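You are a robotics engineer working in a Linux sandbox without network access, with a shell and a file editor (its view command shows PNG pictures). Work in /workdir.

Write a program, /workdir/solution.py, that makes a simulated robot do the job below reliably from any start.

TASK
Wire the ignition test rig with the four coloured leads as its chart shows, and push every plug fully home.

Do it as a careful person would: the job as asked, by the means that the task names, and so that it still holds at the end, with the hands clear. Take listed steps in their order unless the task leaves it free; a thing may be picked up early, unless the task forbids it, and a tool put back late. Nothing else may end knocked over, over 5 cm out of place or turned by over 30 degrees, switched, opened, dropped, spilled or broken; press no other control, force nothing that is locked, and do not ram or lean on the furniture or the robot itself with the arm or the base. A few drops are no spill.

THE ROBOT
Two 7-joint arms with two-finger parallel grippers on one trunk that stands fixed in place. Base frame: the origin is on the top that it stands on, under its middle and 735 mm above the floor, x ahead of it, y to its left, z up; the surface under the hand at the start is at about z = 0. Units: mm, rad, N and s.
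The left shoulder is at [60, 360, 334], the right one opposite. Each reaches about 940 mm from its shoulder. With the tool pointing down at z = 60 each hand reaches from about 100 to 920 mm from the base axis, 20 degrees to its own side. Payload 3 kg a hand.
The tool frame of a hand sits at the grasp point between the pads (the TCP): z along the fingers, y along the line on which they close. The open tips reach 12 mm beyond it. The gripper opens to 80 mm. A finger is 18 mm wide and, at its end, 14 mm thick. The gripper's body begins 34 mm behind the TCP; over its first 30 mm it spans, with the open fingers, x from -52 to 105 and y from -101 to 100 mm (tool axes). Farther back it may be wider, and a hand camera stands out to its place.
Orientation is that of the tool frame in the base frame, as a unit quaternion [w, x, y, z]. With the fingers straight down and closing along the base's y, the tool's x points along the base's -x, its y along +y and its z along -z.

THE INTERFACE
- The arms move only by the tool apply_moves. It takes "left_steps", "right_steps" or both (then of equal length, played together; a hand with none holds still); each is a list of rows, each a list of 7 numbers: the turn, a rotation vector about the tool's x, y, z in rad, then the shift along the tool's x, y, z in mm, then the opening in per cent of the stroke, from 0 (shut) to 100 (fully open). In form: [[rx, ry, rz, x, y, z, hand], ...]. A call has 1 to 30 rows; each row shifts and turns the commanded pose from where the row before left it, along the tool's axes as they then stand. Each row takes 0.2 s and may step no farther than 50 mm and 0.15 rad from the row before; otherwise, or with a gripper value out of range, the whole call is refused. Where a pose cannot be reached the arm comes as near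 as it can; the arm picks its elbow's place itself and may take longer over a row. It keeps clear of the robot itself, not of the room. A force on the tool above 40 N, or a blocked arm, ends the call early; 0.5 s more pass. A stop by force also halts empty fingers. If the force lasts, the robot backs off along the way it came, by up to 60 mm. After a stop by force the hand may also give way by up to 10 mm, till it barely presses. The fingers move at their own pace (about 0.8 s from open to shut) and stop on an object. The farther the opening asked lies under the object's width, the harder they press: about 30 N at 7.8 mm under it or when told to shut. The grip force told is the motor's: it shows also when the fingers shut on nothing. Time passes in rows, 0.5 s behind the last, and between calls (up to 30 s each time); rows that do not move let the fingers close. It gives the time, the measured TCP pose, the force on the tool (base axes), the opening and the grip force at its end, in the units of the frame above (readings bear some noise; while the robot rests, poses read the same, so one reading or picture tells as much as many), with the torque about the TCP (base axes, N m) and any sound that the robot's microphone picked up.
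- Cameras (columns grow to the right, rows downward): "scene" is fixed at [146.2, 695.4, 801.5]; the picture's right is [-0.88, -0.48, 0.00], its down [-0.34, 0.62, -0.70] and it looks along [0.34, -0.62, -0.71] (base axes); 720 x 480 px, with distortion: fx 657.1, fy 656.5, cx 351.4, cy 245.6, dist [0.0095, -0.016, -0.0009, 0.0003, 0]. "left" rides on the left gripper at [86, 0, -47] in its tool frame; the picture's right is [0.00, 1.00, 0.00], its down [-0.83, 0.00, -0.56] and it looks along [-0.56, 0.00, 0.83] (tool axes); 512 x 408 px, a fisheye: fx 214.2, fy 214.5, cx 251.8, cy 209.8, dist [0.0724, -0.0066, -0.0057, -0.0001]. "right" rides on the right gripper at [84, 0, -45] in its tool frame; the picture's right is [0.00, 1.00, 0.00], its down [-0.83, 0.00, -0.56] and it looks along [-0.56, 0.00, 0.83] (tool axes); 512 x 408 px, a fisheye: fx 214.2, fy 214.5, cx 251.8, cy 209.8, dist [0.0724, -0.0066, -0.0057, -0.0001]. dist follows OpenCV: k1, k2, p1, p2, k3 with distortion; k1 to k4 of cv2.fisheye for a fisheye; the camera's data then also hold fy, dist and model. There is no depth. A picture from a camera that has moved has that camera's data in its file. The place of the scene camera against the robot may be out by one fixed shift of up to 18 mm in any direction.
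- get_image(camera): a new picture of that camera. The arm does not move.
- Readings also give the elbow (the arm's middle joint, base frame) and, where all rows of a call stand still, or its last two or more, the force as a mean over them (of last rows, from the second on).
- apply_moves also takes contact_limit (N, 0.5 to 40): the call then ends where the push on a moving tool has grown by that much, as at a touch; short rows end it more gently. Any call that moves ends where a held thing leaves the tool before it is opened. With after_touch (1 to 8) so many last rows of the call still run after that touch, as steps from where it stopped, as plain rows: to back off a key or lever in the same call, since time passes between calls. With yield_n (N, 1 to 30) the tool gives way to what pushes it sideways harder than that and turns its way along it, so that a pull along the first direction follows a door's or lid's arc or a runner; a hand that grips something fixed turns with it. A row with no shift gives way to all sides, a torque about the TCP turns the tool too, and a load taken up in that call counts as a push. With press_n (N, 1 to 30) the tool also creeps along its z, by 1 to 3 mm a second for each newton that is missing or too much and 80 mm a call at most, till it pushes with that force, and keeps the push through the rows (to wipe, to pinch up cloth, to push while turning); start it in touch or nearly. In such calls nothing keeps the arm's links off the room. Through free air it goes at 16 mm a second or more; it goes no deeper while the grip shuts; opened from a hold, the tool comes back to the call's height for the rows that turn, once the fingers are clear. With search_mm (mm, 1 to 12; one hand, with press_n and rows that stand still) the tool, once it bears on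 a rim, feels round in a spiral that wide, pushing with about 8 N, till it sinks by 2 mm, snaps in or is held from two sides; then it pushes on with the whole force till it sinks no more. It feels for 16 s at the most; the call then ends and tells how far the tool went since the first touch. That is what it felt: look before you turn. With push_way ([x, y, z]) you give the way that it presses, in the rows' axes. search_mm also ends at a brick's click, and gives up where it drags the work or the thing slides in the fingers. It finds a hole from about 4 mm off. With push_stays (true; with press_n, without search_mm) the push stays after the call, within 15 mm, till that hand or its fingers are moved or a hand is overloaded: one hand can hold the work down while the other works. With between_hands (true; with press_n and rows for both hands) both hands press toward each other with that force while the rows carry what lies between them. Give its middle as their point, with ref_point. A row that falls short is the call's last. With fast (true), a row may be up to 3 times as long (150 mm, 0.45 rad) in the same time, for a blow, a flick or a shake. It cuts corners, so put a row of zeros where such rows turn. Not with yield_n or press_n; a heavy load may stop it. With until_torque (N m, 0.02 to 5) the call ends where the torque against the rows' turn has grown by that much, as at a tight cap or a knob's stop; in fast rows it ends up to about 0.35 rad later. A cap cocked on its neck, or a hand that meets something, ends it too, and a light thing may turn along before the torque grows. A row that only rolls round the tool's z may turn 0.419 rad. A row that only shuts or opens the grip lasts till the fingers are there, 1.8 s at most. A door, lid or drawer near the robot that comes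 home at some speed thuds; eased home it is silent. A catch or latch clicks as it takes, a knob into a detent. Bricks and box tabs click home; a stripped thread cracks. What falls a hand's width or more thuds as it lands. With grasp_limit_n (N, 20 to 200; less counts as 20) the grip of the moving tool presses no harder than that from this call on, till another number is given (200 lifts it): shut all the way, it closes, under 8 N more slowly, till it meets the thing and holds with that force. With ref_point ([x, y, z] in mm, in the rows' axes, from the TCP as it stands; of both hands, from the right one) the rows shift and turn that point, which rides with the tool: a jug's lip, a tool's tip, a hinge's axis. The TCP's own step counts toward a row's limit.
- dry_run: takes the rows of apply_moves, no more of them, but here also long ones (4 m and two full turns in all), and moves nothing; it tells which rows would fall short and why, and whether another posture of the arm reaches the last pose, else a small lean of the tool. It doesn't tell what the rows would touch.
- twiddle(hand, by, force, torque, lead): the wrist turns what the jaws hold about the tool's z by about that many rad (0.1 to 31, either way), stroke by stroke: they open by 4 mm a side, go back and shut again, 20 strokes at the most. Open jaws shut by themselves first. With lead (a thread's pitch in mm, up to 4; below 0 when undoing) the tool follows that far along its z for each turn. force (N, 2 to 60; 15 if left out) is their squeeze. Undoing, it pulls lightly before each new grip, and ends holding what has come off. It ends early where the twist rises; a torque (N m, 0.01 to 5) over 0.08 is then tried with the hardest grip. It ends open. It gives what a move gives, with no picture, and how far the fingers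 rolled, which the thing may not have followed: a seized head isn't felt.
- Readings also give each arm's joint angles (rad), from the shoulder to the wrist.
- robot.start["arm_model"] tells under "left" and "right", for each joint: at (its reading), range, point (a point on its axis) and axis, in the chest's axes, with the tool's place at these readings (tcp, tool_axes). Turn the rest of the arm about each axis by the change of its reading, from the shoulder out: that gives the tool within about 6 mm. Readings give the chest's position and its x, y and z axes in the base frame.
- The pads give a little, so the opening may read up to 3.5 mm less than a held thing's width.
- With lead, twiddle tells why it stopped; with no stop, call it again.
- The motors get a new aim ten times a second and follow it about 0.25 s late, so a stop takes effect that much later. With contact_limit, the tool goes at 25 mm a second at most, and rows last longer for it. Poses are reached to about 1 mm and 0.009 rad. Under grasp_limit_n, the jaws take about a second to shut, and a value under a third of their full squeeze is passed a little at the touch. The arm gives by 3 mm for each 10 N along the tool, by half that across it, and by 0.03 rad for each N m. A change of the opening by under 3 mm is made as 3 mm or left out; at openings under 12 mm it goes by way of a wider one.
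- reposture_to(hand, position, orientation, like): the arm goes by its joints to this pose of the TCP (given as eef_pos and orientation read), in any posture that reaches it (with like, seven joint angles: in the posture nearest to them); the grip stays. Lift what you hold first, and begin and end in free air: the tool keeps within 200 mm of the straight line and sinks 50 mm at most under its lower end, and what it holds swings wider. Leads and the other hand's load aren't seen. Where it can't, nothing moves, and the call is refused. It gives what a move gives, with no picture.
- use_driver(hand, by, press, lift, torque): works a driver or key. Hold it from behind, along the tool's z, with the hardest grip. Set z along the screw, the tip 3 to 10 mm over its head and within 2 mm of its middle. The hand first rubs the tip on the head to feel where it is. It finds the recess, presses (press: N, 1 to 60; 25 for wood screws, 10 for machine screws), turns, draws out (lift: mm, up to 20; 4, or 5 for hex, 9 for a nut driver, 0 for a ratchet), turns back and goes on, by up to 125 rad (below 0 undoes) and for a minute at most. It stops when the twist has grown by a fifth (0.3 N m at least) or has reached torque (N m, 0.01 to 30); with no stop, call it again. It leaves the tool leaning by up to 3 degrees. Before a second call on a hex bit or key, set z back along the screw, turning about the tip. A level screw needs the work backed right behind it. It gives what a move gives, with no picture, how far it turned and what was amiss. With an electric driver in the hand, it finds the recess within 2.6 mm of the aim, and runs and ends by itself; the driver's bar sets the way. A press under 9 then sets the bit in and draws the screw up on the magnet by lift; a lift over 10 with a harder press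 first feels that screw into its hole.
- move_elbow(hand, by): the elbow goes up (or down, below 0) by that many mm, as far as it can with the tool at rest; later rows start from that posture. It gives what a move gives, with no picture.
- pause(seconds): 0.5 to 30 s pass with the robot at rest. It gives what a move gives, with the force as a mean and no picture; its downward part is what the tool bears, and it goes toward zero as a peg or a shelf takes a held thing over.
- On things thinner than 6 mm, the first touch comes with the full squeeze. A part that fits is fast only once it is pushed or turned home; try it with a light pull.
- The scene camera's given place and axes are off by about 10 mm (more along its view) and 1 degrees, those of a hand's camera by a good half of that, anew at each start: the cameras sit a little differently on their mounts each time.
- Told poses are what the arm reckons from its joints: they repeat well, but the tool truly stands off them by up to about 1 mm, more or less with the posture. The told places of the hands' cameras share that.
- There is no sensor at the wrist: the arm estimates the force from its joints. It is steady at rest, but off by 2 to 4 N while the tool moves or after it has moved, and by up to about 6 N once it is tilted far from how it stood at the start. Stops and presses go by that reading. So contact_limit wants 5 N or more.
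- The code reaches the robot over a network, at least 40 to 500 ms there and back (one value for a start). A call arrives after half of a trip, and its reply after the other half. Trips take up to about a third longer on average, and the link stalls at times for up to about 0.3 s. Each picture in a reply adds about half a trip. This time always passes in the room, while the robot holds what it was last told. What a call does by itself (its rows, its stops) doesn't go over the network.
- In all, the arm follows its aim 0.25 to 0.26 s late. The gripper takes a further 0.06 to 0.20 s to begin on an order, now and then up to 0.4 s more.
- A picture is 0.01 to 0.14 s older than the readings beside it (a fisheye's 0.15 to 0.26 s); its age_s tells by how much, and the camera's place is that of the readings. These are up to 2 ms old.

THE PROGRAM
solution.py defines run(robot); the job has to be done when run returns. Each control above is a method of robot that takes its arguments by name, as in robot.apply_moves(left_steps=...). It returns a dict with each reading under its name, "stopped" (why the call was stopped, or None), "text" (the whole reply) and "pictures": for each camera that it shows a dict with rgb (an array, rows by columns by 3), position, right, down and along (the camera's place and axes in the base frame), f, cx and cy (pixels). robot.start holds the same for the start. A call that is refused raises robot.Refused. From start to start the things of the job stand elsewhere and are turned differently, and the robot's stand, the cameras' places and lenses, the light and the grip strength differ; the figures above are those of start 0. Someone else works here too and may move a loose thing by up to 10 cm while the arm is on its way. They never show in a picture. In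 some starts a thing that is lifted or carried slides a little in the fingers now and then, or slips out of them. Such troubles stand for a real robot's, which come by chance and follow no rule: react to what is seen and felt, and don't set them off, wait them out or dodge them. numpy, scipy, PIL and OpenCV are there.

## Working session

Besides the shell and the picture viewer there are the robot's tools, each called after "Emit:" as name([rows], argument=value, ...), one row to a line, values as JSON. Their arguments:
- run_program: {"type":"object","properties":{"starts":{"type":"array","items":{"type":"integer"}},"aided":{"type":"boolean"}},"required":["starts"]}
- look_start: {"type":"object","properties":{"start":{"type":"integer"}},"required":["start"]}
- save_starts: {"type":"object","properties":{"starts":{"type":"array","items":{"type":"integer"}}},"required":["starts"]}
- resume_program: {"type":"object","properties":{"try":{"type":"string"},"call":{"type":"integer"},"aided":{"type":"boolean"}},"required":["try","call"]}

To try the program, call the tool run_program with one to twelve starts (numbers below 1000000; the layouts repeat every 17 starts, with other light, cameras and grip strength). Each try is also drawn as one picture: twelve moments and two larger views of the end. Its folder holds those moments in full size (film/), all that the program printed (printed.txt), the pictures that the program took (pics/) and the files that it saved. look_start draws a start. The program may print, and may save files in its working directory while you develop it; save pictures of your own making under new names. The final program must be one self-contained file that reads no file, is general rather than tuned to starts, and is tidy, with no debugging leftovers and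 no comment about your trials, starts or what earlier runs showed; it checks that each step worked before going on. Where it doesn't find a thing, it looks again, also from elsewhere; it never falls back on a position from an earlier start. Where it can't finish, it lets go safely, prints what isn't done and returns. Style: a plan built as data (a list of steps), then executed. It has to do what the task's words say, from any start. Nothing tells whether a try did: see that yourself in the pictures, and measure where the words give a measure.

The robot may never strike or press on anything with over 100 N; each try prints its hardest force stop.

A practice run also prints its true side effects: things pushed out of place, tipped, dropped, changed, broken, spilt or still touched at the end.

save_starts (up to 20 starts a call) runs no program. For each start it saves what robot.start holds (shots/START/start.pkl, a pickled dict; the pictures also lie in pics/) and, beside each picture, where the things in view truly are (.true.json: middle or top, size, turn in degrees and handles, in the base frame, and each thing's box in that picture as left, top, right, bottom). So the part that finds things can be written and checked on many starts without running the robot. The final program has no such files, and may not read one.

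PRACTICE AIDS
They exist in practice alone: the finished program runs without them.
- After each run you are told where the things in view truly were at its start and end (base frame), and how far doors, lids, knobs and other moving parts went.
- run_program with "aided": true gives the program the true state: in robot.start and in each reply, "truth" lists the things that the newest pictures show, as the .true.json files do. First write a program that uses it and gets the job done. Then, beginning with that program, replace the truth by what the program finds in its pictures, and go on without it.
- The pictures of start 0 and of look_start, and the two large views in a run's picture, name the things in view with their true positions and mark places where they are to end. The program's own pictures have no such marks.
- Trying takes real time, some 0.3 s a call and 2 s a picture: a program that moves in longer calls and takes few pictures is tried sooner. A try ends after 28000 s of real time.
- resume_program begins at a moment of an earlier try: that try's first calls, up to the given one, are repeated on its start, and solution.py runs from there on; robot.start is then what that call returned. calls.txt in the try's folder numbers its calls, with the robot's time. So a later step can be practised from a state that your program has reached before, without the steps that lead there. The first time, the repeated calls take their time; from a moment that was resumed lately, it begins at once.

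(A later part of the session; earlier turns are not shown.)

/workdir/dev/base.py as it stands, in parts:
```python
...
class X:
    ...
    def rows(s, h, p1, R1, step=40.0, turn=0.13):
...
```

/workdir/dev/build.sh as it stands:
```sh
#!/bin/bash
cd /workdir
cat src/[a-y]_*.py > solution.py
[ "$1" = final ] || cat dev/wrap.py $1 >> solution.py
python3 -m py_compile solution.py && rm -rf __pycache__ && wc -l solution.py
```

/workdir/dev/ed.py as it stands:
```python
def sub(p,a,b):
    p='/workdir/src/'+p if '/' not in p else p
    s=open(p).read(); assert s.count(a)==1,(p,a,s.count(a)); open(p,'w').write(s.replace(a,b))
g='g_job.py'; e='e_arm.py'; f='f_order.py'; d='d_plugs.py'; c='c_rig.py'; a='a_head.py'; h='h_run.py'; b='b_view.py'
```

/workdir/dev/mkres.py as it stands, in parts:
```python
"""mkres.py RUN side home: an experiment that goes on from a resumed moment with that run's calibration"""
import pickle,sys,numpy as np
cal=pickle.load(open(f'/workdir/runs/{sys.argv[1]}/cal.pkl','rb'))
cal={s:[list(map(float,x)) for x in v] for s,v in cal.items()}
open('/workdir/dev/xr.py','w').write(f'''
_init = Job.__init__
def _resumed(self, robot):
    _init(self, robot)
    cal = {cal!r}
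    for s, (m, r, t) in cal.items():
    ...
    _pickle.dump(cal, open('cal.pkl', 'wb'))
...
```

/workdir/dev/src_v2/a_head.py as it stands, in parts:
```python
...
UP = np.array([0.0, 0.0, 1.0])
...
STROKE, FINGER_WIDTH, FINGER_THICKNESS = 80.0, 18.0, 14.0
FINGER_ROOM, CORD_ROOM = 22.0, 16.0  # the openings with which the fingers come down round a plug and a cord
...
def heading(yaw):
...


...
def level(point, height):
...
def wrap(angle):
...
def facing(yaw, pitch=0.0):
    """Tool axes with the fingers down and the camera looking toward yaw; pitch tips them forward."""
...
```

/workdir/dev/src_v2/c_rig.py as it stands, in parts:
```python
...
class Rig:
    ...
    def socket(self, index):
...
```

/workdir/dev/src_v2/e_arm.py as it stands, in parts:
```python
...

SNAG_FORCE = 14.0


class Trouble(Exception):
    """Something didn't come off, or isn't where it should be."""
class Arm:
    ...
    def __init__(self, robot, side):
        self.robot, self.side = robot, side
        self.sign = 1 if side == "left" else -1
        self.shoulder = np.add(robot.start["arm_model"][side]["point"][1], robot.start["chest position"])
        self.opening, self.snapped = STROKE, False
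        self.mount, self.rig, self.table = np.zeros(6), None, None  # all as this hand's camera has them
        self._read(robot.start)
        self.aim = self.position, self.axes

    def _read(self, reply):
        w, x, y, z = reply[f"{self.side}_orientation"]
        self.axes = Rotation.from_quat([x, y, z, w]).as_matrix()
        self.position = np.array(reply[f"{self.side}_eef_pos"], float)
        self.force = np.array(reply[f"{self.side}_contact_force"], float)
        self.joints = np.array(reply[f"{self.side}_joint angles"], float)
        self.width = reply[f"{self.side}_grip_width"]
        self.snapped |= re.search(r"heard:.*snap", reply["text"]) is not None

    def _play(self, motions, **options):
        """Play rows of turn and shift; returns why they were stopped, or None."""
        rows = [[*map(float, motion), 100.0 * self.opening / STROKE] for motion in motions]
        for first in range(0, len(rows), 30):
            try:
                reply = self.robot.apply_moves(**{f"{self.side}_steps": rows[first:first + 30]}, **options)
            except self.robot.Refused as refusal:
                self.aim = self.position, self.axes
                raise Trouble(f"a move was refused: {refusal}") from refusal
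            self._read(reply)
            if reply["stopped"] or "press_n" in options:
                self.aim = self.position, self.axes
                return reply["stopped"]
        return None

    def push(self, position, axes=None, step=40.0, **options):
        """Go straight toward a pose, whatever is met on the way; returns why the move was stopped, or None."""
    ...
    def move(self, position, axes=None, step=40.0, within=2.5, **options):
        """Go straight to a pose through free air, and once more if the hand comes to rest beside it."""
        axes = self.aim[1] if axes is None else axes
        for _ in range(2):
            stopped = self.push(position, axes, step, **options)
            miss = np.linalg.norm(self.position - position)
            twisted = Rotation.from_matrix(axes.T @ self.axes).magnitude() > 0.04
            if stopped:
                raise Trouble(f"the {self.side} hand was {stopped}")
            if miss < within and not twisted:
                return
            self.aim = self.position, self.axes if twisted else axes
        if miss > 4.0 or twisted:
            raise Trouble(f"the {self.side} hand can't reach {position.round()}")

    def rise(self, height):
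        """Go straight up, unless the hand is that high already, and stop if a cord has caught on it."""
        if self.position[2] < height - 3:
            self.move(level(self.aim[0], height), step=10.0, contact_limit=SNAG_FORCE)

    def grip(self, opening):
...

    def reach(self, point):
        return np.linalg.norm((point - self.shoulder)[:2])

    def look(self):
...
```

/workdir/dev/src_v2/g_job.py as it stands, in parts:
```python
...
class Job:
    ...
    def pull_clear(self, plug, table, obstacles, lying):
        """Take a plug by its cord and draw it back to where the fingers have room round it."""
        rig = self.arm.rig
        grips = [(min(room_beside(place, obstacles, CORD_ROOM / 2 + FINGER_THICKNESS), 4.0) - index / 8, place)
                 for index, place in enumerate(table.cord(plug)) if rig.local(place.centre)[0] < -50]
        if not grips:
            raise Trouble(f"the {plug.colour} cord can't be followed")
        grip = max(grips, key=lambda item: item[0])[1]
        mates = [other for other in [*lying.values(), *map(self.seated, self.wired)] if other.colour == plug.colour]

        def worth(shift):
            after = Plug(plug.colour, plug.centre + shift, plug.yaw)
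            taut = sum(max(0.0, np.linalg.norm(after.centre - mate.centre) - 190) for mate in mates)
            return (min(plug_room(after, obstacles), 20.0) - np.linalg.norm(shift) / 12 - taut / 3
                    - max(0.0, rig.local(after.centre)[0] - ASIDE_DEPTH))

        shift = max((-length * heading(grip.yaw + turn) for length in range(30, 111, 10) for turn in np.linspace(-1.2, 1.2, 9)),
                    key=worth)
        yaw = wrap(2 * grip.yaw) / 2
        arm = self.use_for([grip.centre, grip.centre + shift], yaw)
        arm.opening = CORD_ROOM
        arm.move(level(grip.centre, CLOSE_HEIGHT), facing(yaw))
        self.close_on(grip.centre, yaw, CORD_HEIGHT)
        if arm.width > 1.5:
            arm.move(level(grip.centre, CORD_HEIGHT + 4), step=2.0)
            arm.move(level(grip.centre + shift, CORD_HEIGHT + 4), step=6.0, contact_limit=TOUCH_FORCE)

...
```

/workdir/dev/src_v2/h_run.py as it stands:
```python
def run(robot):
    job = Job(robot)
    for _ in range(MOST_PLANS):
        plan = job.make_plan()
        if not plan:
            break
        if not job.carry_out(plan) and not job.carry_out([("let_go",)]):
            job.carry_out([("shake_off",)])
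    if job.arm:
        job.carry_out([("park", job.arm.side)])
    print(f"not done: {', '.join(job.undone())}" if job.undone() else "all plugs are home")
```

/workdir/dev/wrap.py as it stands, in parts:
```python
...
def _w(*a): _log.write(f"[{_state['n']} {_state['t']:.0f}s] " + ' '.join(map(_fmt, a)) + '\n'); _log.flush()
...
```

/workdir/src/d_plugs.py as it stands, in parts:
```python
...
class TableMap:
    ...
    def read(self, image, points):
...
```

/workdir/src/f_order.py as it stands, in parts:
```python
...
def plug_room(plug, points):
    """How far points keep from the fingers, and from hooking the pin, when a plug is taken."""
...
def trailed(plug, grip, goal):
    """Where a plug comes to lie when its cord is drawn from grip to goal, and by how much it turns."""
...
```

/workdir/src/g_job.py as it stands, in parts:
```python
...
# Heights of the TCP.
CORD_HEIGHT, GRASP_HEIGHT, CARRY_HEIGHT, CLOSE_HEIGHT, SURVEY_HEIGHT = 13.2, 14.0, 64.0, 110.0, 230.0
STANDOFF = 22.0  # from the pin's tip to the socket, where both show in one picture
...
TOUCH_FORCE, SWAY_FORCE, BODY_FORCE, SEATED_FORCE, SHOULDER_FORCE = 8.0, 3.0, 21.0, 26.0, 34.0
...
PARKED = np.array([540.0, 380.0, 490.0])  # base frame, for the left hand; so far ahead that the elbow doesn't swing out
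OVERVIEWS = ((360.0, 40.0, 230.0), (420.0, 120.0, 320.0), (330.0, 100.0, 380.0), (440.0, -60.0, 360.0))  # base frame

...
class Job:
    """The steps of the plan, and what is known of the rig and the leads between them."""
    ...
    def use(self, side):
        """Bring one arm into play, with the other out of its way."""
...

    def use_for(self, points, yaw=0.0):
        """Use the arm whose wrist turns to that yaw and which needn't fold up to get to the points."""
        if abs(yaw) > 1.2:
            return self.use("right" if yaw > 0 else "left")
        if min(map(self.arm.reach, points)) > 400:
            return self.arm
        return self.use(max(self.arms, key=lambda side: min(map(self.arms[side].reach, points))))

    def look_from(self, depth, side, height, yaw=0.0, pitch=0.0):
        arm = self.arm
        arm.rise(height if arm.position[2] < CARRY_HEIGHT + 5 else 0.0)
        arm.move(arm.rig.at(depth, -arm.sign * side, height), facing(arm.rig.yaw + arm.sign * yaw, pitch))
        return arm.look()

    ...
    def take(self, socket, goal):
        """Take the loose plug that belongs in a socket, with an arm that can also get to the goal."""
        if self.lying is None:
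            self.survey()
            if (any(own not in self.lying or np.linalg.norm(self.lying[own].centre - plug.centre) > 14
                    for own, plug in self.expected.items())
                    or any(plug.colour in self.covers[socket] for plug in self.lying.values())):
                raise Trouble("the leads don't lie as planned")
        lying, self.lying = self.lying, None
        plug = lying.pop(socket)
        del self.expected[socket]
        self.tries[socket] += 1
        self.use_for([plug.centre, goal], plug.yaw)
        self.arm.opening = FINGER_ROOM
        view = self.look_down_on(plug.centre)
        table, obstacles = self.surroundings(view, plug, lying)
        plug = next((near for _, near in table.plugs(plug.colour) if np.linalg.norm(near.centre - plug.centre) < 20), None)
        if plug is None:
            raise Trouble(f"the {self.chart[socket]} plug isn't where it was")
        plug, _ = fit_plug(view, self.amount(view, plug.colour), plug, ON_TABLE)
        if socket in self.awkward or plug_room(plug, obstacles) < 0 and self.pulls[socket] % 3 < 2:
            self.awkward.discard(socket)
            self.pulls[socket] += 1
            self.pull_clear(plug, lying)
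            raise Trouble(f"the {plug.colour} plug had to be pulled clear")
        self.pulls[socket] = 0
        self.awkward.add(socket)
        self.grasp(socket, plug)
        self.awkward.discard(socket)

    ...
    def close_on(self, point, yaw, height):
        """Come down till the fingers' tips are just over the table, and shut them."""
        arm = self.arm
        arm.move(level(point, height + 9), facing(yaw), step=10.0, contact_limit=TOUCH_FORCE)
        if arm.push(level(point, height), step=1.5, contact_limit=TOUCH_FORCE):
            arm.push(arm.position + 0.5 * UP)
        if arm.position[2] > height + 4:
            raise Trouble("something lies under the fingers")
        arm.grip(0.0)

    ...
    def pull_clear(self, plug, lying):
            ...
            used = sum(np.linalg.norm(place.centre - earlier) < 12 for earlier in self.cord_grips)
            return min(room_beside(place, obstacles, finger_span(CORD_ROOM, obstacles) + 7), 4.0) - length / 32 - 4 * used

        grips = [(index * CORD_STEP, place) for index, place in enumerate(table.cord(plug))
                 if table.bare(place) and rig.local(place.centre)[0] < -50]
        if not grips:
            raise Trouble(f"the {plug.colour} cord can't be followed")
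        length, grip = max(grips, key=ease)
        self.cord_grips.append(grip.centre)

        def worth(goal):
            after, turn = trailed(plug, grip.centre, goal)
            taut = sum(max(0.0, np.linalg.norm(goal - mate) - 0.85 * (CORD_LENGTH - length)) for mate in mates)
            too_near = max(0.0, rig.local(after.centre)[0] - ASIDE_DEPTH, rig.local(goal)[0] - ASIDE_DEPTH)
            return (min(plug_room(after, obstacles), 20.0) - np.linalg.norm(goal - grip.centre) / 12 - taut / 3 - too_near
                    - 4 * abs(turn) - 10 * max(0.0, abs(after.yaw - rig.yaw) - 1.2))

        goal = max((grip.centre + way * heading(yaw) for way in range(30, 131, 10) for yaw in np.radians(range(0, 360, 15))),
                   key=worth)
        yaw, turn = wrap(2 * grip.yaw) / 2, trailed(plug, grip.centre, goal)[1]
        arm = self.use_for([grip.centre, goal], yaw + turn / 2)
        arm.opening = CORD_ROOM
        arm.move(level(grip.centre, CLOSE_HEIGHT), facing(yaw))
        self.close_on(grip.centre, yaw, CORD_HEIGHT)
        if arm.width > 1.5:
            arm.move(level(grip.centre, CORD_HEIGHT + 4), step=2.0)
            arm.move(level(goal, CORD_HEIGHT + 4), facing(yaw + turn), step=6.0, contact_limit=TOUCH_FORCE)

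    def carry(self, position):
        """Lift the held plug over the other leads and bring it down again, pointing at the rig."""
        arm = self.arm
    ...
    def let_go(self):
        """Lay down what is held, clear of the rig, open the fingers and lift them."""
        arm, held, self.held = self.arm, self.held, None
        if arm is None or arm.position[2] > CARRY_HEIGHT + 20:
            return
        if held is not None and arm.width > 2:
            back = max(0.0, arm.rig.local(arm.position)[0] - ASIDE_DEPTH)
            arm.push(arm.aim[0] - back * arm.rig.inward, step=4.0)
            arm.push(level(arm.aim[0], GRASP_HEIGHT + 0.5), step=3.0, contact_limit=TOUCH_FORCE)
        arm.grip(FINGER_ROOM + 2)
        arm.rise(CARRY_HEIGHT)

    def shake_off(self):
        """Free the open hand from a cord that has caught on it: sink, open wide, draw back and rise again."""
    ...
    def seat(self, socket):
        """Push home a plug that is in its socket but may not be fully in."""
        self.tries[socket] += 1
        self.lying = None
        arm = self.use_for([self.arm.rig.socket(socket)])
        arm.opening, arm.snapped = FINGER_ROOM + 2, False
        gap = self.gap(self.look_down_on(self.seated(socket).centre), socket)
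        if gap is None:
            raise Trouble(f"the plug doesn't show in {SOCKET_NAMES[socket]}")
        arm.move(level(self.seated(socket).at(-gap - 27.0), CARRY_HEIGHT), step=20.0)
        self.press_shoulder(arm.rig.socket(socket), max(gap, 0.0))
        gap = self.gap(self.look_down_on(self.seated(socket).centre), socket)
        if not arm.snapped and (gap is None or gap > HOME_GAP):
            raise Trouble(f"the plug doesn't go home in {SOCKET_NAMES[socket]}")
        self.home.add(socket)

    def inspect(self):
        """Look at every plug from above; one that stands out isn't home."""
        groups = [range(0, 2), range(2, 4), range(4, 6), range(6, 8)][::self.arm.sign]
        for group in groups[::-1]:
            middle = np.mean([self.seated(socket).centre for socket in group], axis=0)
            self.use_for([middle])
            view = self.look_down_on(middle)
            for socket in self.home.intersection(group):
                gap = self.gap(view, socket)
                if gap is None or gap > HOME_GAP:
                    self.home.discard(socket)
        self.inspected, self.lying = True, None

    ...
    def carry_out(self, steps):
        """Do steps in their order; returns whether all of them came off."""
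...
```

```bash
cd /workdir; python3 - <<'E'
exec(open('/workdir/dev/ed.py').read())
sub(e,'''    def reach(self, point):
        return np.linalg.norm((point - self.shoulder)[:2])
''','''    def strain(self, point, yaw):
        """Above 0 where the arm has to fold up, or roll its wrist to the stop, to get to a point with that yaw."""
        x, y, _ = point - self.shoulder
        return max(0.0, (400.0 - np.hypot(x, y)) / 100, (self.sign * (yaw - np.arctan2(y, x)) - 1.9) / 0.5)
''')
s=open('/workdir/src/g_job.py').read()
i=s.index('    def use_for'); j=s.index('    def look_from')
s=s[:i]+'''    def use_for(self, *places):
        """Use the arm that gets most easily to all of the places, each a point and a yaw."""
        easiest = min(self.arms.values(), key=lambda arm: max(arm.strain(*place) for place in places) + 0.05 * (arm is not self.arm))
        return self.use(easiest.side)

'''+s[j:]
open('/workdir/src/g_job.py','w').write(s)
sub(g,'self.use_for([plug.centre, goal], plug.yaw)','self.use_for((plug.centre, plug.yaw), (goal, self.arm.rig.yaw))')
sub(g,'self.use_for([grip.centre, goal], yaw + turn / 2)','self.use_for((grip.centre, yaw), (goal, yaw + turn))')
sub(g,'self.use_for([self.arm.rig.socket(socket)])','self.use_for((self.arm.rig.socket(socket), self.arm.rig.yaw))')
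sub(g,'self.use_for([middle])','self.use_for((middle, self.arm.rig.yaw))')
sub(g,'= 13.2, 14.0, 64.0','= 13.7, 14.0, 64.0')
sub(g,'''            arm.push(arm.position + 0.5 * UP)
        if arm.position[2] > height + 4:''','''            arm.push(arm.position + UP)
        elif abs(height - arm.position[2]) > 0.7:
            arm.push(arm.aim[0] + np.clip(height - arm.position[2], -1.5, 1.5) * UP, contact_limit=TOUCH_FORCE)
        if arm.position[2] > height + 4:''')
sub(g,'''        if arm.width > 1.5:
            arm.move(level(grip.centre, CORD_HEIGHT + 4), step=2.0)
            arm.move(level(goal, CORD_HEIGHT + 4), facing(yaw + turn), step=6.0, contact_limit=TOUCH_FORCE)
''','''        arm.move(level(grip.centre, CORD_HEIGHT + 4), step=2.0)
        if arm.width < 0.6:
            raise Trouble(f"the fingers missed the {plug.colour} cord")
        arm.move(level(goal, CORD_HEIGHT + 4), facing(yaw + turn), step=6.0, contact_limit=TOUCH_FORCE)
''')
sub(g,'''step=3.0, contact_limit=TOUCH_FORCE)
        arm.grip(FINGER_ROOM + 2)
        arm.rise(CARRY_HEIGHT)''','''step=3.0, contact_limit=TOUCH_FORCE)
        elif arm.position[2] < GRASP_HEIGHT + 2:
            arm.push(arm.position + 4.0 * UP, step=2.0)
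        arm.grip(FINGER_ROOM + 2)
        arm.rise(CARRY_HEIGHT)''')
E
cat > dev/x3.py <<'E'

# experiment: let go of the plug at a random point of about one carry in four
_carry = Job.carry
def _dropping(self, position):
    arm = self.arm
    if not hasattr(self, '_rng'): self._rng, self._drops = np.random.default_rng(int(abs(arm.position[0] * 1000 + arm.mount[0] * 1e5))), 0
    if self._drops < 3 and self._rng.random() < 0.3:
        self._drops += 1
        arm.rise(CARRY_HEIGHT); share = min(1.0, self._rng.uniform(0.1, 1.3))
        yaw0 = np.arctan2(-arm.aim[1][1, 0], -arm.aim[1][0, 0])
        arm.move(level(arm.position + share * (position - arm.position), CARRY_HEIGHT), facing(yaw0 * (1 - share)), step=10.0, contact_limit=SNAG_FORCE)
        _w('! wire INJECTED drop', share)
        arm.grip(16.0); arm.grip(0.0)
        raise Trouble('dropped')
    _carry(self, position)
Job.carry = _dropping
E
dev/build.sh dev/x3.py
```

```text
1243 solution.py
```

Emit:
run_program(starts=[1,2,3,5,7,8,10,11,13,15], aided=true)

```text
start 1: the program ran to its end; ended at 761 s after 421 calls; force stops 0; side effects: none; picture: runs/016_start1/film.png
truly, at the start (base frame, mm): yellow patch lead middle [252.0, 209.0, 3.0]; yellow plug middle [337.0, 265.0, 6.0], turned -77.0 degrees; yellow plug middle [353.0, 195.0, 6.0], turned -77.0 degrees; red patch lead middle [251.0, 89.0, 3.0]; red plug middle [347.0, 123.0, 6.0], turned -91.0 degrees; red plug middle [345.0, 51.0, 6.0], turned -91.0 degrees; blue patch lead middle [231.0, -51.0, 3.0]; blue plug middle [317.0, 2.0, 6.0], turned -79.0 degrees; blue plug middle [331.0, -68.0, 6.0], turned -79.0 degrees; green patch lead middle [255.0, -166.0, 3.0]; green plug middle [351.0, -132.0, 6.0],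 turned -91.0 degrees; green plug middle [350.0, -204.0, 6.0], turned -91.0 degrees
truly, at the end (base frame, mm): yellow patch lead middle [311.0, 229.0, 15.0]; yellow plug middle [404.0, 275.0, 30.0], turned -90.0 degrees; yellow plug middle [404.0, 182.0, 30.0], turned -90.0 degrees; red patch lead middle [313.0, 72.0, 14.0]; red plug middle [404.0, 140.0, 30.0], turned -90.0 degrees; red plug middle [404.0, 2.0, 29.0], turned -90.0 degrees; blue patch lead middle [313.0, 28.0, 16.0]; blue plug middle [404.0, 98.0, 30.0], turned -90.0 degrees; blue plug middle [404.0, -40.0, 30.0], turned -90.0 degrees; green patch lead middle [311.0, -134.0, 15.0]; green plug middle [404.0, -82.0, 30.0], turned -90.0 degrees; green plug middle [404.0, -185.0, 30.0], turned -89.0 degrees
wire: dropped
wire: dropped
wire: dropped
all plugs are home

start 2: the program ran to its end; ended at 843 s after 448 calls; force stops 0; side effects: none; picture: runs/016_start2/film.png
truly, at the start (base frame, mm): yellow patch lead middle [242.0, 297.0, 3.0]; yellow plug middle [341.0, 278.0, 6.0], turned -121.0 degrees; yellow plug middle [304.0, 216.0, 6.0], turned -121.0 degrees; red patch lead middle [253.0, 167.0, 3.0]; red plug middle [353.0, 151.0, 6.0], turned -120.0 degrees; red plug middle [318.0, 88.0, 6.0], turned -120.0 degrees; blue patch lead middle [268.0, -105.0, 3.0]; blue plug middle [367.0, -84.0, 6.0], turned -99.0 degrees; blue plug middle [356.0, -155.0, 6.0], turned -98.0 degrees; green patch lead middle [232.0, -143.0, 4.0]; green plug middle [331.0, -119.0, 6.0], turned -96.0 degrees; green plug middle [322.0, -191.0, 6.0], turned -97.0 degrees
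truly, at the end (base frame, mm): yellow patch lead middle [311.0, 229.0, 15.0]; yellow plug middle [404.0, 275.0, 30.0], turned -90.0 degrees; yellow plug middle [404.0, 182.0, 30.0], turned -90.0 degrees; red patch lead middle [313.0, 71.0, 14.0]; red plug middle [404.0, 140.0, 30.0], turned -90.0 degrees; red plug middle [404.0, 2.0, 30.0], turned -90.0 degrees; blue patch lead middle [314.0, 27.0, 15.0]; blue plug middle [404.0, 98.0, 30.0], turned -90.0 degrees; blue plug middle [404.0, -40.0, 30.0], turned -90.0 degrees; green patch lead middle [311.0, -133.0, 15.0]; green plug middle [404.0, -82.0, 30.0], turned -90.0 degrees; green plug middle [404.0, -185.0, 30.0], turned -90.0 degrees
wire: dropped
wire: dropped
set_aside: dropped
wire: the leads don't lie as planned
wire: the leads don't lie as planned
wire: the leads don't lie as planned
wire: the green plug had to be pulled clear
all plugs are home

start 3: the program ran to its end; ended at 769 s after 429 calls; force stops 0; side effects: none; picture: runs/016_start3/film.png
truly, at the start (base frame, mm): yellow patch lead middle [270.0, 149.0, 4.0]; yellow plug middle [332.0, 229.0, 6.0], turned -59.0 degrees; yellow plug middle [369.0, 168.0, 6.0], turned -59.0 degrees; red patch lead middle [257.0, 100.0, 3.0]; red plug middle [358.0, 84.0, 6.0], turned -118.0 degrees; red plug middle [322.0, 22.0, 6.0], turned -120.0 degrees; blue patch lead middle [278.0, -58.0, 3.0]; blue plug middle [374.0, -27.0, 6.0], turned -93.0 degrees; blue plug middle [370.0, -99.0, 6.0], turned -93.0 degrees; green patch lead middle [250.0, -276.0, 3.0]; green plug middle [335.0, -221.0, 6.0], turned -78.0 degrees; green plug middle [350.0, -291.0, 6.0], turned -78.0 degrees
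truly, at the end (base frame, mm): yellow patch lead middle [314.0, 161.0, 17.0]; yellow plug middle [404.0, 225.0, 30.0], turned -90.0 degrees; yellow plug middle [404.0, 132.0, 30.0], turned -90.0 degrees; red patch lead middle [319.0, 40.0, 15.0]; red plug middle [404.0, 90.0, 30.0], turned -90.0 degrees; red plug middle [404.0, -48.0, 30.0], turned -90.0 degrees; blue patch lead middle [314.0, -21.0, 14.0]; blue plug middle [404.0, 48.0, 30.0], turned -90.0 degrees; blue plug middle [404.0, -90.0, 30.0], turned -90.0 degrees; green patch lead middle [311.0, -183.0, 15.0]; green plug middle [404.0, -132.0, 30.0], turned -90.0 degrees; green plug middle [404.0, -235.0, 30.0], turned -90.0 degrees
wire: the leads don't lie as planned
wire: dropped
wire: dropped
wire: dropped
wire: the leads don't lie as planned
all plugs are home

start 5: the program ran to its end; ended at 758 s after 394 calls; force stops 0; side effects: none; picture: runs/016_start5/film.png
truly, at the start (base frame, mm): yellow patch lead middle [208.0, 182.0, 3.0]; yellow plug middle [307.0, 204.0, 6.0], turned -98.0 degrees; yellow plug middle [296.0, 133.0, 6.0], turned -98.0 degrees; red patch lead middle [243.0, 21.0, 4.0]; red plug middle [327.0, 83.0, 6.0], turned -72.0 degrees; red plug middle [344.0, 7.0, 6.0], turned -80.0 degrees; blue patch lead middle [253.0, -67.0, 3.0]; blue plug middle [349.0, -42.0, 6.0], turned -96.0 degrees; blue plug middle [345.0, -113.0, 6.0], turned -96.0 degrees; green patch lead middle [257.0, -199.0, 3.0]; green plug middle [356.0, -178.0, 6.0], turned -99.0 degrees; green plug middle [345.0, -249.0, 6.0], turned -99.0 degrees
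truly, at the end (base frame, mm): yellow patch lead middle [311.0, 179.0, 14.0]; yellow plug middle [404.0, 225.0, 30.0], turned -90.0 degrees; yellow plug middle [404.0, 132.0, 30.0], turned -90.0 degrees; red patch lead middle [313.0, 21.0, 14.0]; red plug middle [404.0, 90.0, 30.0], turned -90.0 degrees; red plug middle [404.0, -48.0, 30.0], turned -90.0 degrees; blue patch lead middle [313.0, -21.0, 16.0]; blue plug middle [404.0, 48.0, 30.0], turned -90.0 degrees; blue plug middle [404.0, -90.0, 30.0], turned -90.0 degrees; green patch lead middle [311.0, -183.0, 15.0]; green plug middle [404.0, -132.0, 30.0], turned -90.0 degrees; green plug middle [404.0, -235.0, 30.0], turned -90.0 degrees
wire: dropped
wire: the leads don't lie as planned
wire: dropped
all plugs are home

start 7: the program ran to its end; ended at 798 s after 424 calls; force stops 0; side effects: none; picture: runs/016_start7/film.png
truly, at the start (base frame, mm): yellow patch lead middle [220.0, 254.0, 3.0]; yellow plug middle [320.0, 275.0, 6.0], turned -99.0 degrees; yellow plug middle [308.0, 204.0, 6.0], turned -99.0 degrees; red patch lead middle [265.0, 142.0, 3.0]; red plug middle [367.0, 138.0, 6.0], turned -113.0 degrees; red plug middle [338.0, 72.0, 6.0], turned -113.0 degrees; blue patch lead middle [237.0, -7.0, 3.0]; blue plug middle [338.0, -6.0, 6.0], turned -110.0 degrees; blue plug middle [314.0, -73.0, 6.0], turned -110.0 degrees; green patch lead middle [252.0, -215.0, 3.0]; green plug middle [339.0, -162.0, 6.0], turned -80.0 degrees; green plug middle [352.0, -233.0, 6.0], turned -80.0 degrees
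truly, at the end (base frame, mm): yellow patch lead middle [311.0, 229.0, 15.0]; yellow plug middle [404.0, 275.0, 30.0], turned -90.0 degrees; yellow plug middle [404.0, 182.0, 30.0], turned -90.0 degrees; red patch lead middle [313.0, 72.0, 14.0]; red plug middle [404.0, 140.0, 30.0], turned -90.0 degrees; red plug middle [404.0, 2.0, 30.0], turned -89.0 degrees; blue patch lead middle [313.0, 28.0, 16.0]; blue plug middle [404.0, 98.0, 30.0], turned -90.0 degrees; blue plug middle [404.0, -40.0, 30.0], turned -90.0 degrees; green patch lead middle [311.0, -134.0, 14.0]; green plug middle [404.0, -82.0, 30.0], turned -90.0 degrees; green plug middle [404.0, -185.0, 30.0], turned -89.0 degrees
wire: dropped
set_aside: dropped
all plugs are home

start 8: the program ran to its end; ended at 883 s after 507 calls; force stops 0; side effects: none; picture: runs/016_start8/film.png
truly, at the start (base frame, mm): yellow patch lead middle [263.0, 305.0, 3.0]; yellow plug middle [361.0, 278.0, 6.0], turned -126.0 degrees; yellow plug middle [319.0, 220.0, 6.0], turned -126.0 degrees; red patch lead middle [276.0, 105.0, 3.0]; red plug middle [371.0, 143.0, 6.0], turned -89.0 degrees; red plug middle [371.0, 71.0, 6.0], turned -89.0 degrees; blue patch lead middle [239.0, -70.0, 3.0]; blue plug middle [312.0, 1.0, 6.0], turned -66.0 degrees; blue plug middle [340.0, -66.0, 6.0], turned -66.0 degrees; green patch lead middle [258.0, -133.0, 4.0]; green plug middle [359.0, -130.0, 6.0], turned -108.0 degrees; green plug middle [336.0, -198.0, 6.0], turned -109.0 degrees
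truly, at the end (base frame, mm): yellow patch lead middle [289.0, 250.0, 9.0]; yellow plug middle [404.0, 275.0, 30.0], turned -90.0 degrees; yellow plug middle [357.0, 188.0, 6.0], turned -102.0 degrees; red patch lead middle [313.0, 71.0, 14.0]; red plug middle [404.0, 140.0, 30.0], turned -90.0 degrees; red plug middle [404.0, 2.0, 30.0], turned -90.0 degrees; blue patch lead middle [295.0, 18.0, 10.0]; blue plug middle [404.0, 98.0, 30.0], turned -89.0 degrees; blue plug middle [345.0, -55.0, 7.0], turned -59.0 degrees; green patch lead middle [294.0, -135.0, 13.0]; green plug middle [368.0, -65.0, 6.0], turned -82.0 degrees; green plug middle [404.0, -185.0, 30.0], turned -90.0 degrees
d can't reach [385.  65. 230.]
survey: the right hand can't reach [385.  65. 230.]
survey: the right hand can't reach [385.  65. 230.]
survey: the right hand can't reach [385.  65. 230.]
survey: the right hand can't reach [385.  65. 230.]
survey: the right hand can't reach [385.  65. 230.]
survey: the right hand can't reach [385.  65. 230.]
survey: the right hand can't reach [385.  65. 230.]
survey: the right hand can't reach [385.  65. 230.]
survey: the right hand can't reach [385.  65. 230.]
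survey: the right hand can't reach [385.  65. 230.]
survey: the right hand can't reach [385.  65. 230.]
survey: the right hand can't reach [385.  65. 230.]
survey: the right hand can't reach [385.  65. 230.]
survey: the right hand can't reach [385.  65. 230.]
survey: the right hand can't reach [385.  65. 230.]
survey: the right hand can't reach [385.  65. 230.]
survey: the right hand can't reach [385.  65. 230.]
survey: the right hand can't reach [385.  65. 230.]
survey: the right hand can't reach [385.  65. 230.]
survey: the right hand can't reach [385.  65. 230.]
survey: the right hand can't reach [385.  65. 230.]
survey: the right hand can't reach [385.  65. 230.]
survey: the right hand can't reach [385.  65. 230.]
survey: the right hand can't reach [385.  65. 230.]
survey: the right hand can't reach [385.  65. 230.]
survey: the right hand can't reach [385.  65. 230.]
survey: the right hand can't reach [385.  65. 230.]
survey: the right hand can't reach [385.  65. 230.]
survey: the right hand can't reach [385.  65. 230.]
survey: the right hand can't reach [385.  65. 230.]
survey: the right hand can't reach [385.  65. 230.]
survey: the right hand can't reach [385.  65. 230.]
survey: the right hand can't reach [385.  65. 230.]
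survey: the right hand can't reach [385.  65. 230.]
survey: the right hand can't reach [385.  65. 230.]
survey: the right hand can't reach [385.  65. 230.]
survey: the right hand can't reach [385.  65. 230.]
survey: the right hand can't reach [385.  65. 230.]
survey: the right hand can't reach [385.  65. 230.]
survey: the right hand can't reach [385.  65. 230.]
survey: the right hand can't reach [385.  65. 230.]
survey: the right hand can't reach [385.  65. 230.]
survey: the right hand can't reach [385.  65. 230.]
survey: the right hand can't reach [385.  65. 230.]
survey: the right hand can't reach [385.  65. 230.]
survey: the right hand can't reach [385.  65. 230.]
park: the right hand can't reach [347. -26. 230.]
not done: LIGHT, TRIG, OUT

start 10: the program ran to its end; ended at 977 s after 470 calls; force stops 0; side effects: none; picture: runs/016_start10/film.png
truly, at the start (base frame, mm): yellow patch lead middle [246.0, 294.0, 3.0]; yellow plug middle [348.0, 294.0, 6.0], turned -111.0 degrees; yellow plug middle [322.0, 227.0, 6.0], turned -111.0 degrees; red patch lead middle [230.0, 172.0, 3.0]; red plug middle [331.0, 167.0, 6.0], turned -113.0 degrees; red plug middle [303.0, 101.0, 6.0], turned -113.0 degrees; blue patch lead middle [263.0, -11.0, 3.0]; blue plug middle [367.0, 3.0, 6.0], turned -94.0 degrees; blue plug middle [346.0, -48.0, 6.0], turned -93.0 degrees; green patch lead middle [244.0, -125.0, 3.0]; green plug middle [346.0, -128.0, 6.0], turned -111.0 degrees; green plug middle [319.0, -193.0, 6.0], turned -112.0 degrees
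truly, at the end (base frame, mm): yellow patch lead middle [311.0, 228.0, 14.0]; yellow plug middle [404.0, 275.0, 30.0], turned -91.0 degrees; yellow plug middle [404.0, 182.0, 30.0], turned -90.0 degrees; red patch lead middle [313.0, 72.0, 14.0]; red plug middle [404.0, 140.0, 30.0], turned -90.0 degrees; red plug middle [404.0, 2.0, 29.0], turned -90.0 degrees; blue patch lead middle [314.0, 29.0, 16.0]; blue plug middle [404.0, 98.0, 30.0], turned -90.0 degrees; blue plug middle [404.0, -40.0, 30.0], turned -90.0 degrees; green patch lead middle [311.0, -133.0, 15.0]; green plug middle [404.0, -82.0, 30.0], turned -90.0 degrees; green plug middle [404.0, -185.0, 30.0], turned -90.0 degrees
wire: dropped
wire: dropped
wire: dropped
wire: something lies under the fingers
wire: the blue plug had to be pulled clear
all plugs are home

start 11: the program ran to its end; ended at 892 s after 403 calls; force stops 0; side effects: none; picture: runs/016_start11/film.png
truly, at the start (base frame, mm): yellow patch lead middle [220.0, 166.0, 3.0]; yellow plug middle [318.0, 195.0, 6.0], turned -94.0 degrees; yellow plug middle [312.0, 124.0, 6.0], turned -94.0 degrees; red patch lead middle [269.0, 44.0, 3.0]; red plug middle [367.0, 70.0, 6.0], turned -96.0 degrees; red plug middle [359.0, -2.0, 6.0], turned -96.0 degrees; blue patch lead middle [270.0, -113.0, 4.0]; blue plug middle [371.0, -113.0, 6.0], turned -110.0 degrees; blue plug middle [346.0, -180.0, 6.0], turned -110.0 degrees; green patch lead middle [198.0, -138.0, 3.0]; green plug middle [300.0, -136.0, 6.0], turned -110.0 degrees; green plug middle [276.0, -204.0, 6.0], turned -110.0 degrees
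truly, at the end (base frame, mm): yellow patch lead middle [311.0, 128.0, 14.0]; yellow plug middle [404.0, 175.0, 30.0], turned -90.0 degrees; yellow plug middle [404.0, 82.0, 30.0], turned -90.0 degrees; red patch lead middle [313.0, -29.0, 14.0]; red plug middle [404.0, 40.0, 30.0], turned -90.0 degrees; red plug middle [404.0, -98.0, 30.0], turned -89.0 degrees; blue patch lead middle [313.0, -72.0, 16.0]; blue plug middle [404.0, -2.0, 30.0], turned -90.0 degrees; blue plug middle [404.0, -140.0, 30.0], turned -90.0 degrees; green patch lead middle [311.0, -234.0, 15.0]; green plug middle [404.0, -182.0, 30.0], turned -89.0 degrees; green plug middle [404.0, -285.0, 30.0], turned -90.0 degrees
set_aside: the leads don't lie as planned
wire: the green plug had to be pulled clear
all plugs are home

start 13: the program ran to its end; ended at 703 s after 400 calls; force stops 0; side effects: none; picture: runs/016_start13/film.png
truly, at the start (base frame, mm): yellow patch lead middle [216.0, 211.0, 3.0]; yellow plug middle [308.0, 254.0, 6.0], turned -86.0 degrees; yellow plug middle [313.0, 183.0, 6.0], turned -86.0 degrees; red patch lead middle [259.0, 87.0, 3.0]; red plug middle [342.0, 147.0, 6.0], turned -75.0 degrees; red plug middle [360.0, 77.0, 6.0], turned -75.0 degrees; blue patch lead middle [257.0, -18.0, 3.0]; blue plug middle [353.0, 15.0, 6.0], turned -92.0 degrees; blue plug middle [351.0, -57.0, 6.0], turned -92.0 degrees; green patch lead middle [215.0, -157.0, 3.0]; green plug middle [302.0, -104.0, 6.0], turned -79.0 degrees; green plug middle [315.0, -175.0, 6.0], turned -79.0 degrees
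truly, at the end (base frame, mm): yellow patch lead middle [311.0, 229.0, 14.0]; yellow plug middle [404.0, 275.0, 30.0], turned -90.0 degrees; yellow plug middle [404.0, 182.0, 30.0], turned -90.0 degrees; red patch lead middle [313.0, 71.0, 14.0]; red plug middle [404.0, 140.0, 30.0], turned -90.0 degrees; red plug middle [404.0, 2.0, 30.0], turned -90.0 degrees; blue patch lead middle [313.0, 29.0, 15.0]; blue plug middle [404.0, 98.0, 30.0], turned -90.0 degrees; blue plug middle [404.0, -40.0, 30.0], turned -90.0 degrees; green patch lead middle [311.0, -135.0, 15.0]; green plug middle [404.0, -82.0, 30.0], turned -90.0 degrees; green plug middle [404.0, -186.0, 30.0], turned -89.0 degrees
wire: dropped
all plugs are home

start 15: the program ran to its end; ended at 755 s after 402 calls; force stops 0; side effects: none; picture: runs/016_start15/film.png
truly, at the start (base frame, mm): yellow patch lead middle [242.0, 243.0, 3.0]; yellow plug middle [342.0, 260.0, 6.0], turned -101.0 degrees; yellow plug middle [328.0, 189.0, 6.0], turned -101.0 degrees; red patch lead middle [256.0, 86.0, 3.0]; red plug middle [351.0, 142.0, 6.0], turned -75.0 degrees; red plug middle [347.0, 70.0, 6.0], turned -77.0 degrees; blue patch lead middle [266.0, 8.0, 3.0]; blue plug middle [357.0, -18.0, 6.0], turned -124.0 degrees; blue plug middle [335.0, -66.0, 6.0], turned -120.0 degrees; green patch lead middle [244.0, -238.0, 3.0]; green plug middle [295.0, -150.0, 6.0], turned -51.0 degrees; green plug middle [340.0, -206.0, 6.0], turned -51.0 degrees
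truly, at the end (base frame, mm): yellow patch lead middle [311.0, 229.0, 14.0]; yellow plug middle [404.0, 275.0, 30.0], turned -90.0 degrees; yellow plug middle [404.0, 182.0, 30.0], turned -90.0 degrees; red patch lead middle [313.0, 71.0, 15.0]; red plug middle [404.0, 140.0, 30.0], turned -90.0 degrees; red plug middle [404.0, 2.0, 30.0], turned -90.0 degrees; blue patch lead middle [314.0, 29.0, 14.0]; blue plug middle [404.0, 98.0, 30.0], turned -90.0 degrees; blue plug middle [404.0, -40.0, 30.0], turned -90.0 degrees; green patch lead middle [311.0, -134.0, 15.0]; green plug middle [404.0, -82.0, 30.0], turned -90.0 degrees; green plug middle [404.0, -185.0, 30.0], turned -89.0 degrees
set_aside: the leads don't lie as planned
wire: dropped
all plugs are home
```

```bash
cd /workdir; n=$(grep -n "can't reach" runs/016_start8/log.txt | head -1 | cut -d: -f1); sed -n "$((n-32)),$((n+12))p" runs/016_start8/log.txt | grep -vE "fit|picture|make_plan|surroundings" | cut -c1-250; tail -6 runs/016_start8/log.txt | cut -c1-250; python3 - <<'E'
import glob,re,numpy as np
for f in sorted(glob.glob('/workdir/runs/016*/log.txt')):
    for h in 'lr':
        j=np.array([list(map(float,m[0].split()))+[float(m[1])] for m in re.findall(r'apply %s .*? j \[(.*?)\] e (-?\d+)'%h,open(f).read())])
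        print(f[18:-8],h,j[:,0].min(),j[:,0].max(),j[:,-1].min(),j[:,-1].max(),end=' | ')
    print()
E
```

```text
[336 684s] > pull_clear <g [384.7 -63.3   6. ] -13.8 0.0> {1:<y [354.6 188.    6. ] -11.0 0.0>, 5:<b [362.2 -48.2   6. ] -3.0 0.0>}
[337 687s]      apply l (364.60, -63.30, 170.30) F (1.20, -0.40, 1.70) w 21.10 j [ 0.4  0.2  0.5  2.3 -0.2  0.7  1.1] e 269 
[338 687s] > park left
[339 691s]      apply l (364.50, -63.30, 230.70) F (0.30, -0.60, -0.50) w 21.10 j [ 0.4  0.1  0.6  2.3 -0.   0.8  1. ] e 285 
[340 695s]      apply l (539.30, 380.90, 490.30) F (0.60, 0.10, 1.70) w 21.10 j [ 0.  -0.3 -0.1  1.9 -0.   1.5 -0. ] e 365 
[341 699s]      apply r (273.40, -62.20, 111.50) F (1.80, -0.90, -2.30) w 15.60 j [ 0.8 -0.   0.1  2.8  0.   0.3  0. ] e -301 
[341 699s] > close_on [273.76 -62.3    5.98] 0.91 13.70
[342 704s]      apply r (273.70, -62.40, 24.50) F (-1.20, -0.10, -2.00) w 15.60 j [ 0.9  0.3  0.   2.8 -0.1  0.1  0.1] e -223 
[343 706s]      apply r (274.00, -61.50, 15.30) F (-0.80, -0.20, -1.80) w 15.60 j [ 0.9  0.3  0.   2.8 -0.1  0.   0.1] e -214 
[344 708s]      apply r (274.00, -61.60, 13.80) F (-1.20, -0.20, -2.20) w 15.60 j [ 0.9  0.4  0.   2.8 -0.1  0.   0.1] e -213 
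[345 709s]      apply r (274.00, -61.60, 13.70) F (-1.20, -0.20, -2.20) w 2.40 j [ 0.9  0.4  0.   2.8 -0.1  0.   0.1] e -213 
[346 711s]      apply r (274.00, -61.40, 18.80) F (-1.30, -0.10, -1.60) w 2.40 j [ 0.9  0.3  0.   2.8 -0.1  0.   0.1] e -218 
[347 717s]      apply r (218.70, -156.90, 19.10) F (0.50, 0.10, -2.30) w 2.40 j [ 1.2  0.3 -0.4  3.  -0.6 -0.2 -0.1] e -224 
[347 717s] ! take the green plug had to be pulled clear
[347 717s] ! set_aside the green plug had to be pulled clear
[347 717s] > let_go
[348 718s]      apply r (218.70, -156.90, 19.10) F (0.40, -0.30, -2.00) w 24.20 j [ 1.2  0.3 -0.4  3.  -0.6 -0.2 -0.2] e -224 
[349 722s]      apply r (219.30, -157.50, 65.80) F (0.60, 1.20, -1.60) w 24.20 j [ 1.7  0.4 -1.   2.7 -2.1 -0.4  1.3] e -200 
[349 722s] > survey
[350 727s]      apply r (218.90, -158.40, 161.30) F (-0.90, 1.10, -2.10) w 24.20 j [ 2.6  0.2 -1.8  2.6 -2.8 -0.6  2.1] e -270 
[350 727s]      TEXT right hand out of reach, approached as far as the arm can: row 11 (row 11: joint 6, 7 at its end (1 is at the shoulder); short by 12.0 mm and 0.0 rad)
[351 728s]      apply r (218.80, -158.30, 162.30) F (-1.10, 0.70, -2.10) w 24.20 j [ 2.6  0.2 -1.9  2.6 -2.8 -0.6  2.1] e -270 
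[351 728s]      TEXT right hand out of reach, approached as far as the arm can: row 1 (row 1: joint 6, 7 at its end (1 is at the shoulder); short by 9.0 mm and 0.0 rad)
[351 728s] ! survey the right hand can't reach [ 219. -158.  230.]
[351 728s] > let_go
[351 728s] > survey
[352 729s]      apply r (221.00, -156.30, 162.20) F (-0.50, -0.20, -1.60) w 24.20 j [ 2.6  0.2 -1.8  2.6 -2.8 -0.6  2.1] e -269 
[352 729s]      TEXT right hand out of reach, approached as far as the arm can: row 1 (row 1: joint 6, 7 at its end (1 is at the shoulder); short by 21.0 mm and 0.105 rad)
[353 730s]      apply r (221.90, -154.60, 162.00) F (-0.50, -0.40, -0.80) w 24.20 j [ 2.6  0.2 -1.8  2.6 -2.8 -0.6  2.1] e -268 
[353 730s]      TEXT right hand out of reach, approached as far as the arm can: row 1 (row 1: joint 6, 7 at its end (1 is at the shoulder); short by 21.0 mm and 0.105 rad)
[353 730s] ! survey the right hand can't reach [385.  65. 230.]
[353 730s] > let_go
[505 880s] > park right
[506 882s]      apply r (346.70, -27.40, 153.20) F (1.10, 1.30, -1.80) w 24.20 j [ 1.9  0.5 -1.4  2.5 -1.7 -0.6  2.1] e -176 
[506 882s]      TEXT right hand out of reach, approached as far as the arm can: row 2 (row 2: joint 6, 7 at its end (1 is at the shoulder); short by 11.0 mm and 0.017 rad)
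[507 883s]      apply r (346.60, -29.20, 160.90) F (0.70, 0.90, -2.60) w 24.20 j [ 2.   0.5 -1.4  2.5 -1.7 -0.6  2.1] e -183 
[507 883s]      TEXT right hand out of reach, approached as far as the arm can: row 2 (row 2: joint 6, 7 at its end (1 is at the shoulder); short by 12.0 mm and 0.017 rad)
[507 883s] ! park the right hand can't reach [347. -26. 230.]
start1 l -0.3 0.7 157.0 363.0 | start1 r 0.1 0.9 -377.0 -106.0 | 
start10 l -0.1 0.8 162.0 371.0 | start10 r 0.1 1.0 -382.0 -100.0 | 
start11 l 0.0 1.9 90.0 483.0 | start11 r -0.1 0.9 -401.0 -143.0 | 
start13 l -0.1 0.7 171.0 360.0 | start13 r 0.1 1.0 -377.0 -104.0 | 
start15 l -0.1 1.1 131.0 392.0 | start15 r 0.1 1.0 -378.0 -102.0 | 
start2 l -0.1 1.6 128.0 425.0 | start2 r 0.1 1.0 -392.0 -106.0 | 
start3 l -0.2 0.8 122.0 364.0 | start3 r 0.0 0.9 -372.0 -127.0 | 
start5 l -0.1 0.8 135.0 368.0 | start5 r -0.0 1.1 -383.0 -128.0 | 
start7 l -0.1 0.7 152.0 361.0 | start7 r 0.1 1.0 -382.0 -97.0 | 
start8 l -0.1 0.7 166.0 365.0 | start8 r 0.1 2.6 -388.0 -99.0 | 
```

```bash
cd /workdir; python3 - <<'E'
exec(open('/workdir/dev/ed.py').read())
sub(e,'(400.0 - np.hypot(x, y)) / 100','(400.0 - np.hypot(x, y)) / 40')
sub(e,'''        self.opening, self.snapped = STROKE, False
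''','''        self.opening, self.snapped, self.stuck = STROKE, False, False
''')
sub(e,'''        self.joints = np.array(reply[f"{self.side}_joint angles"], float)
''','')
sub(e,'''    def _play(self, motions, **options):''','''    def _call(self, control, **arguments):
        """Call one of the robot's controls; returns why it was stopped, or None."""
        try:
            reply = control(**arguments)
        except self.robot.Refused as refusal:
            self.aim = self.position, self.axes
            raise Trouble(f"a move was refused: {refusal}") from refusal
        self._read(reply)
        return reply["stopped"]

    def _play(self, motions, **options):''')
sub(e,'''            try:
                reply = self.robot.apply_moves(**{f"{self.side}_steps": rows[first:first + 30]}, **options)
            except self.robot.Refused as refusal:
                self.aim = self.position, self.axes
                raise Trouble(f"a move was refused: {refusal}") from refusal
            self._read(reply)
            if reply["stopped"] or "press_n" in options:
                self.aim = self.position, self.axes
                return reply["stopped"]
''','''            stopped = self._call(self.robot.apply_moves, **{f"{self.side}_steps": rows[first:first + 30]}, **options)
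            if stopped or "press_n" in options:
                self.aim = self.position, self.axes
                return stopped
''')
sub(e,'''        if miss > 4.0 or twisted:
''','''        if miss > 4.0 or twisted:
            self.stuck = True
''')
sub(e,'''    def rise(self, height):''','''    def reposture(self, position, axes):
        """Go to a pose by the joints, in the posture that is most like the one at the start."""
        x, y, z, w = map(float, Rotation.from_matrix(axes).as_quat())
        self._call(self.robot.reposture_to, hand=self.side, position=list(map(float, position)), orientation=[w, x, y, z],
                   like=list(self.robot.start[f"{self.side}_joint angles"]))
        self.aim, self.stuck = (self.position, self.axes), False

    def rise(self, height):''')
sub(g,'''    def look_from(self''','''    def unwind(self):
        """Lift an arm that has run into the ends of its joints and bring it into a plain posture."""
        arm = self.arm
        if arm and arm.stuck:
            arm.push(level(arm.position, max(arm.position[2], SURVEY_HEIGHT)), step=10.0, contact_limit=SNAG_FORCE)
            if arm.position[2] < CLOSE_HEIGHT:
                raise Trouble(f"the {arm.side} hand can't rise")
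            arm.reposture(CLEAR_PLACE, facing(0.0))

    def look_from(self''')
sub(g,'''OVERVIEWS = ''','''CLEAR_PLACE = np.array([380.0, 0.0, 320.0])  # base frame
OVERVIEWS = ''')
sub(g,'''            return (min(plug_room(after, obstacles), 20.0) - np.linalg.norm(goal - grip.centre) / 12 - taut / 3 - too_near
                    - 4 * abs(turn) - 10 * max(0.0, abs(after.yaw - rig.yaw) - 1.2))
''','''            strain = min(max(arm.strain(grip.centre, yaw), arm.strain(goal, yaw + turn)) for arm in self.arms.values())
            return (min(plug_room(after, obstacles), 20.0) - np.linalg.norm(goal - grip.centre) / 12 - taut / 3 - too_near
                    - 3 * (abs(turn) + strain) - 10 * max(0.0, abs(after.yaw - rig.yaw) - 1.2))
''')
sub(g,'''        self.cord_grips.append(grip.centre)
''','''        yaw = wrap(2 * grip.yaw) / 2
        self.cord_grips.append(grip.centre)
''')
sub(g,'''        goal = max((grip.centre + way * heading(yaw) for way in range(30, 131, 10) for yaw in np.radians(range(0, 360, 15))),
                   key=worth)
        yaw, turn = wrap(2 * grip.yaw) / 2, trailed(plug, grip.centre, goal)[1]
''','''        goal = max((grip.centre + far * heading(way) for far in range(30, 131, 10) for way in np.radians(range(0, 360, 15))),
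                   key=worth)
        _, turn = trailed(plug, grip.centre, goal)
''')
sub(h,'''        if not job.carry_out(plan) and not job.carry_out([("let_go",)]):
            job.carry_out([("shake_off",)])
''','''        if not job.carry_out(plan):
            if not job.carry_out([("let_go",)]):
                job.carry_out([("shake_off",)])
            job.carry_out([("unwind",)])
''')
E
grep -n "joints" src/*.py; python3 dev/mkres.py 016_start8 right "[0,2,3,4,7]"; dev/build.sh dev/xr.py; sed -n '348,350p' runs/016_start8/calls.txt
```

```text
src/e_arm.py:78:        """Go to a pose by the joints, in the posture that is most like the one at the start."""
src/g_job.py:63:        """Lift an arm that has run into the ends of its joints and bring it into a plain posture."""
1263 solution.py
348 718.4 s apply_moves
349 722.3 s apply_moves
350 727.2 s apply_moves
```

```bash
cd /workdir; python3 - <<'E'
exec(open('/workdir/dev/ed.py').read())
sub(e,'''in the posture that is most like the one at the start."""''','''with the elbow up and the wrist unwound."""''')
sub(e,'''like=list(self.robot.start[f"{self.side}_joint angles"]))''','''like=list(PLAIN_POSTURE))''')
sub(e,'''SNAG_FORCE = 14.0
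''','''SNAG_FORCE = 14.0
PLAIN_POSTURE = (0.5, 0.0, 0.4, 2.3, 0.0, 0.9, 0.8)  # joint angles of either arm
''')
E
dev/build.sh dev/xr.py
```

```text
1264 solution.py
```

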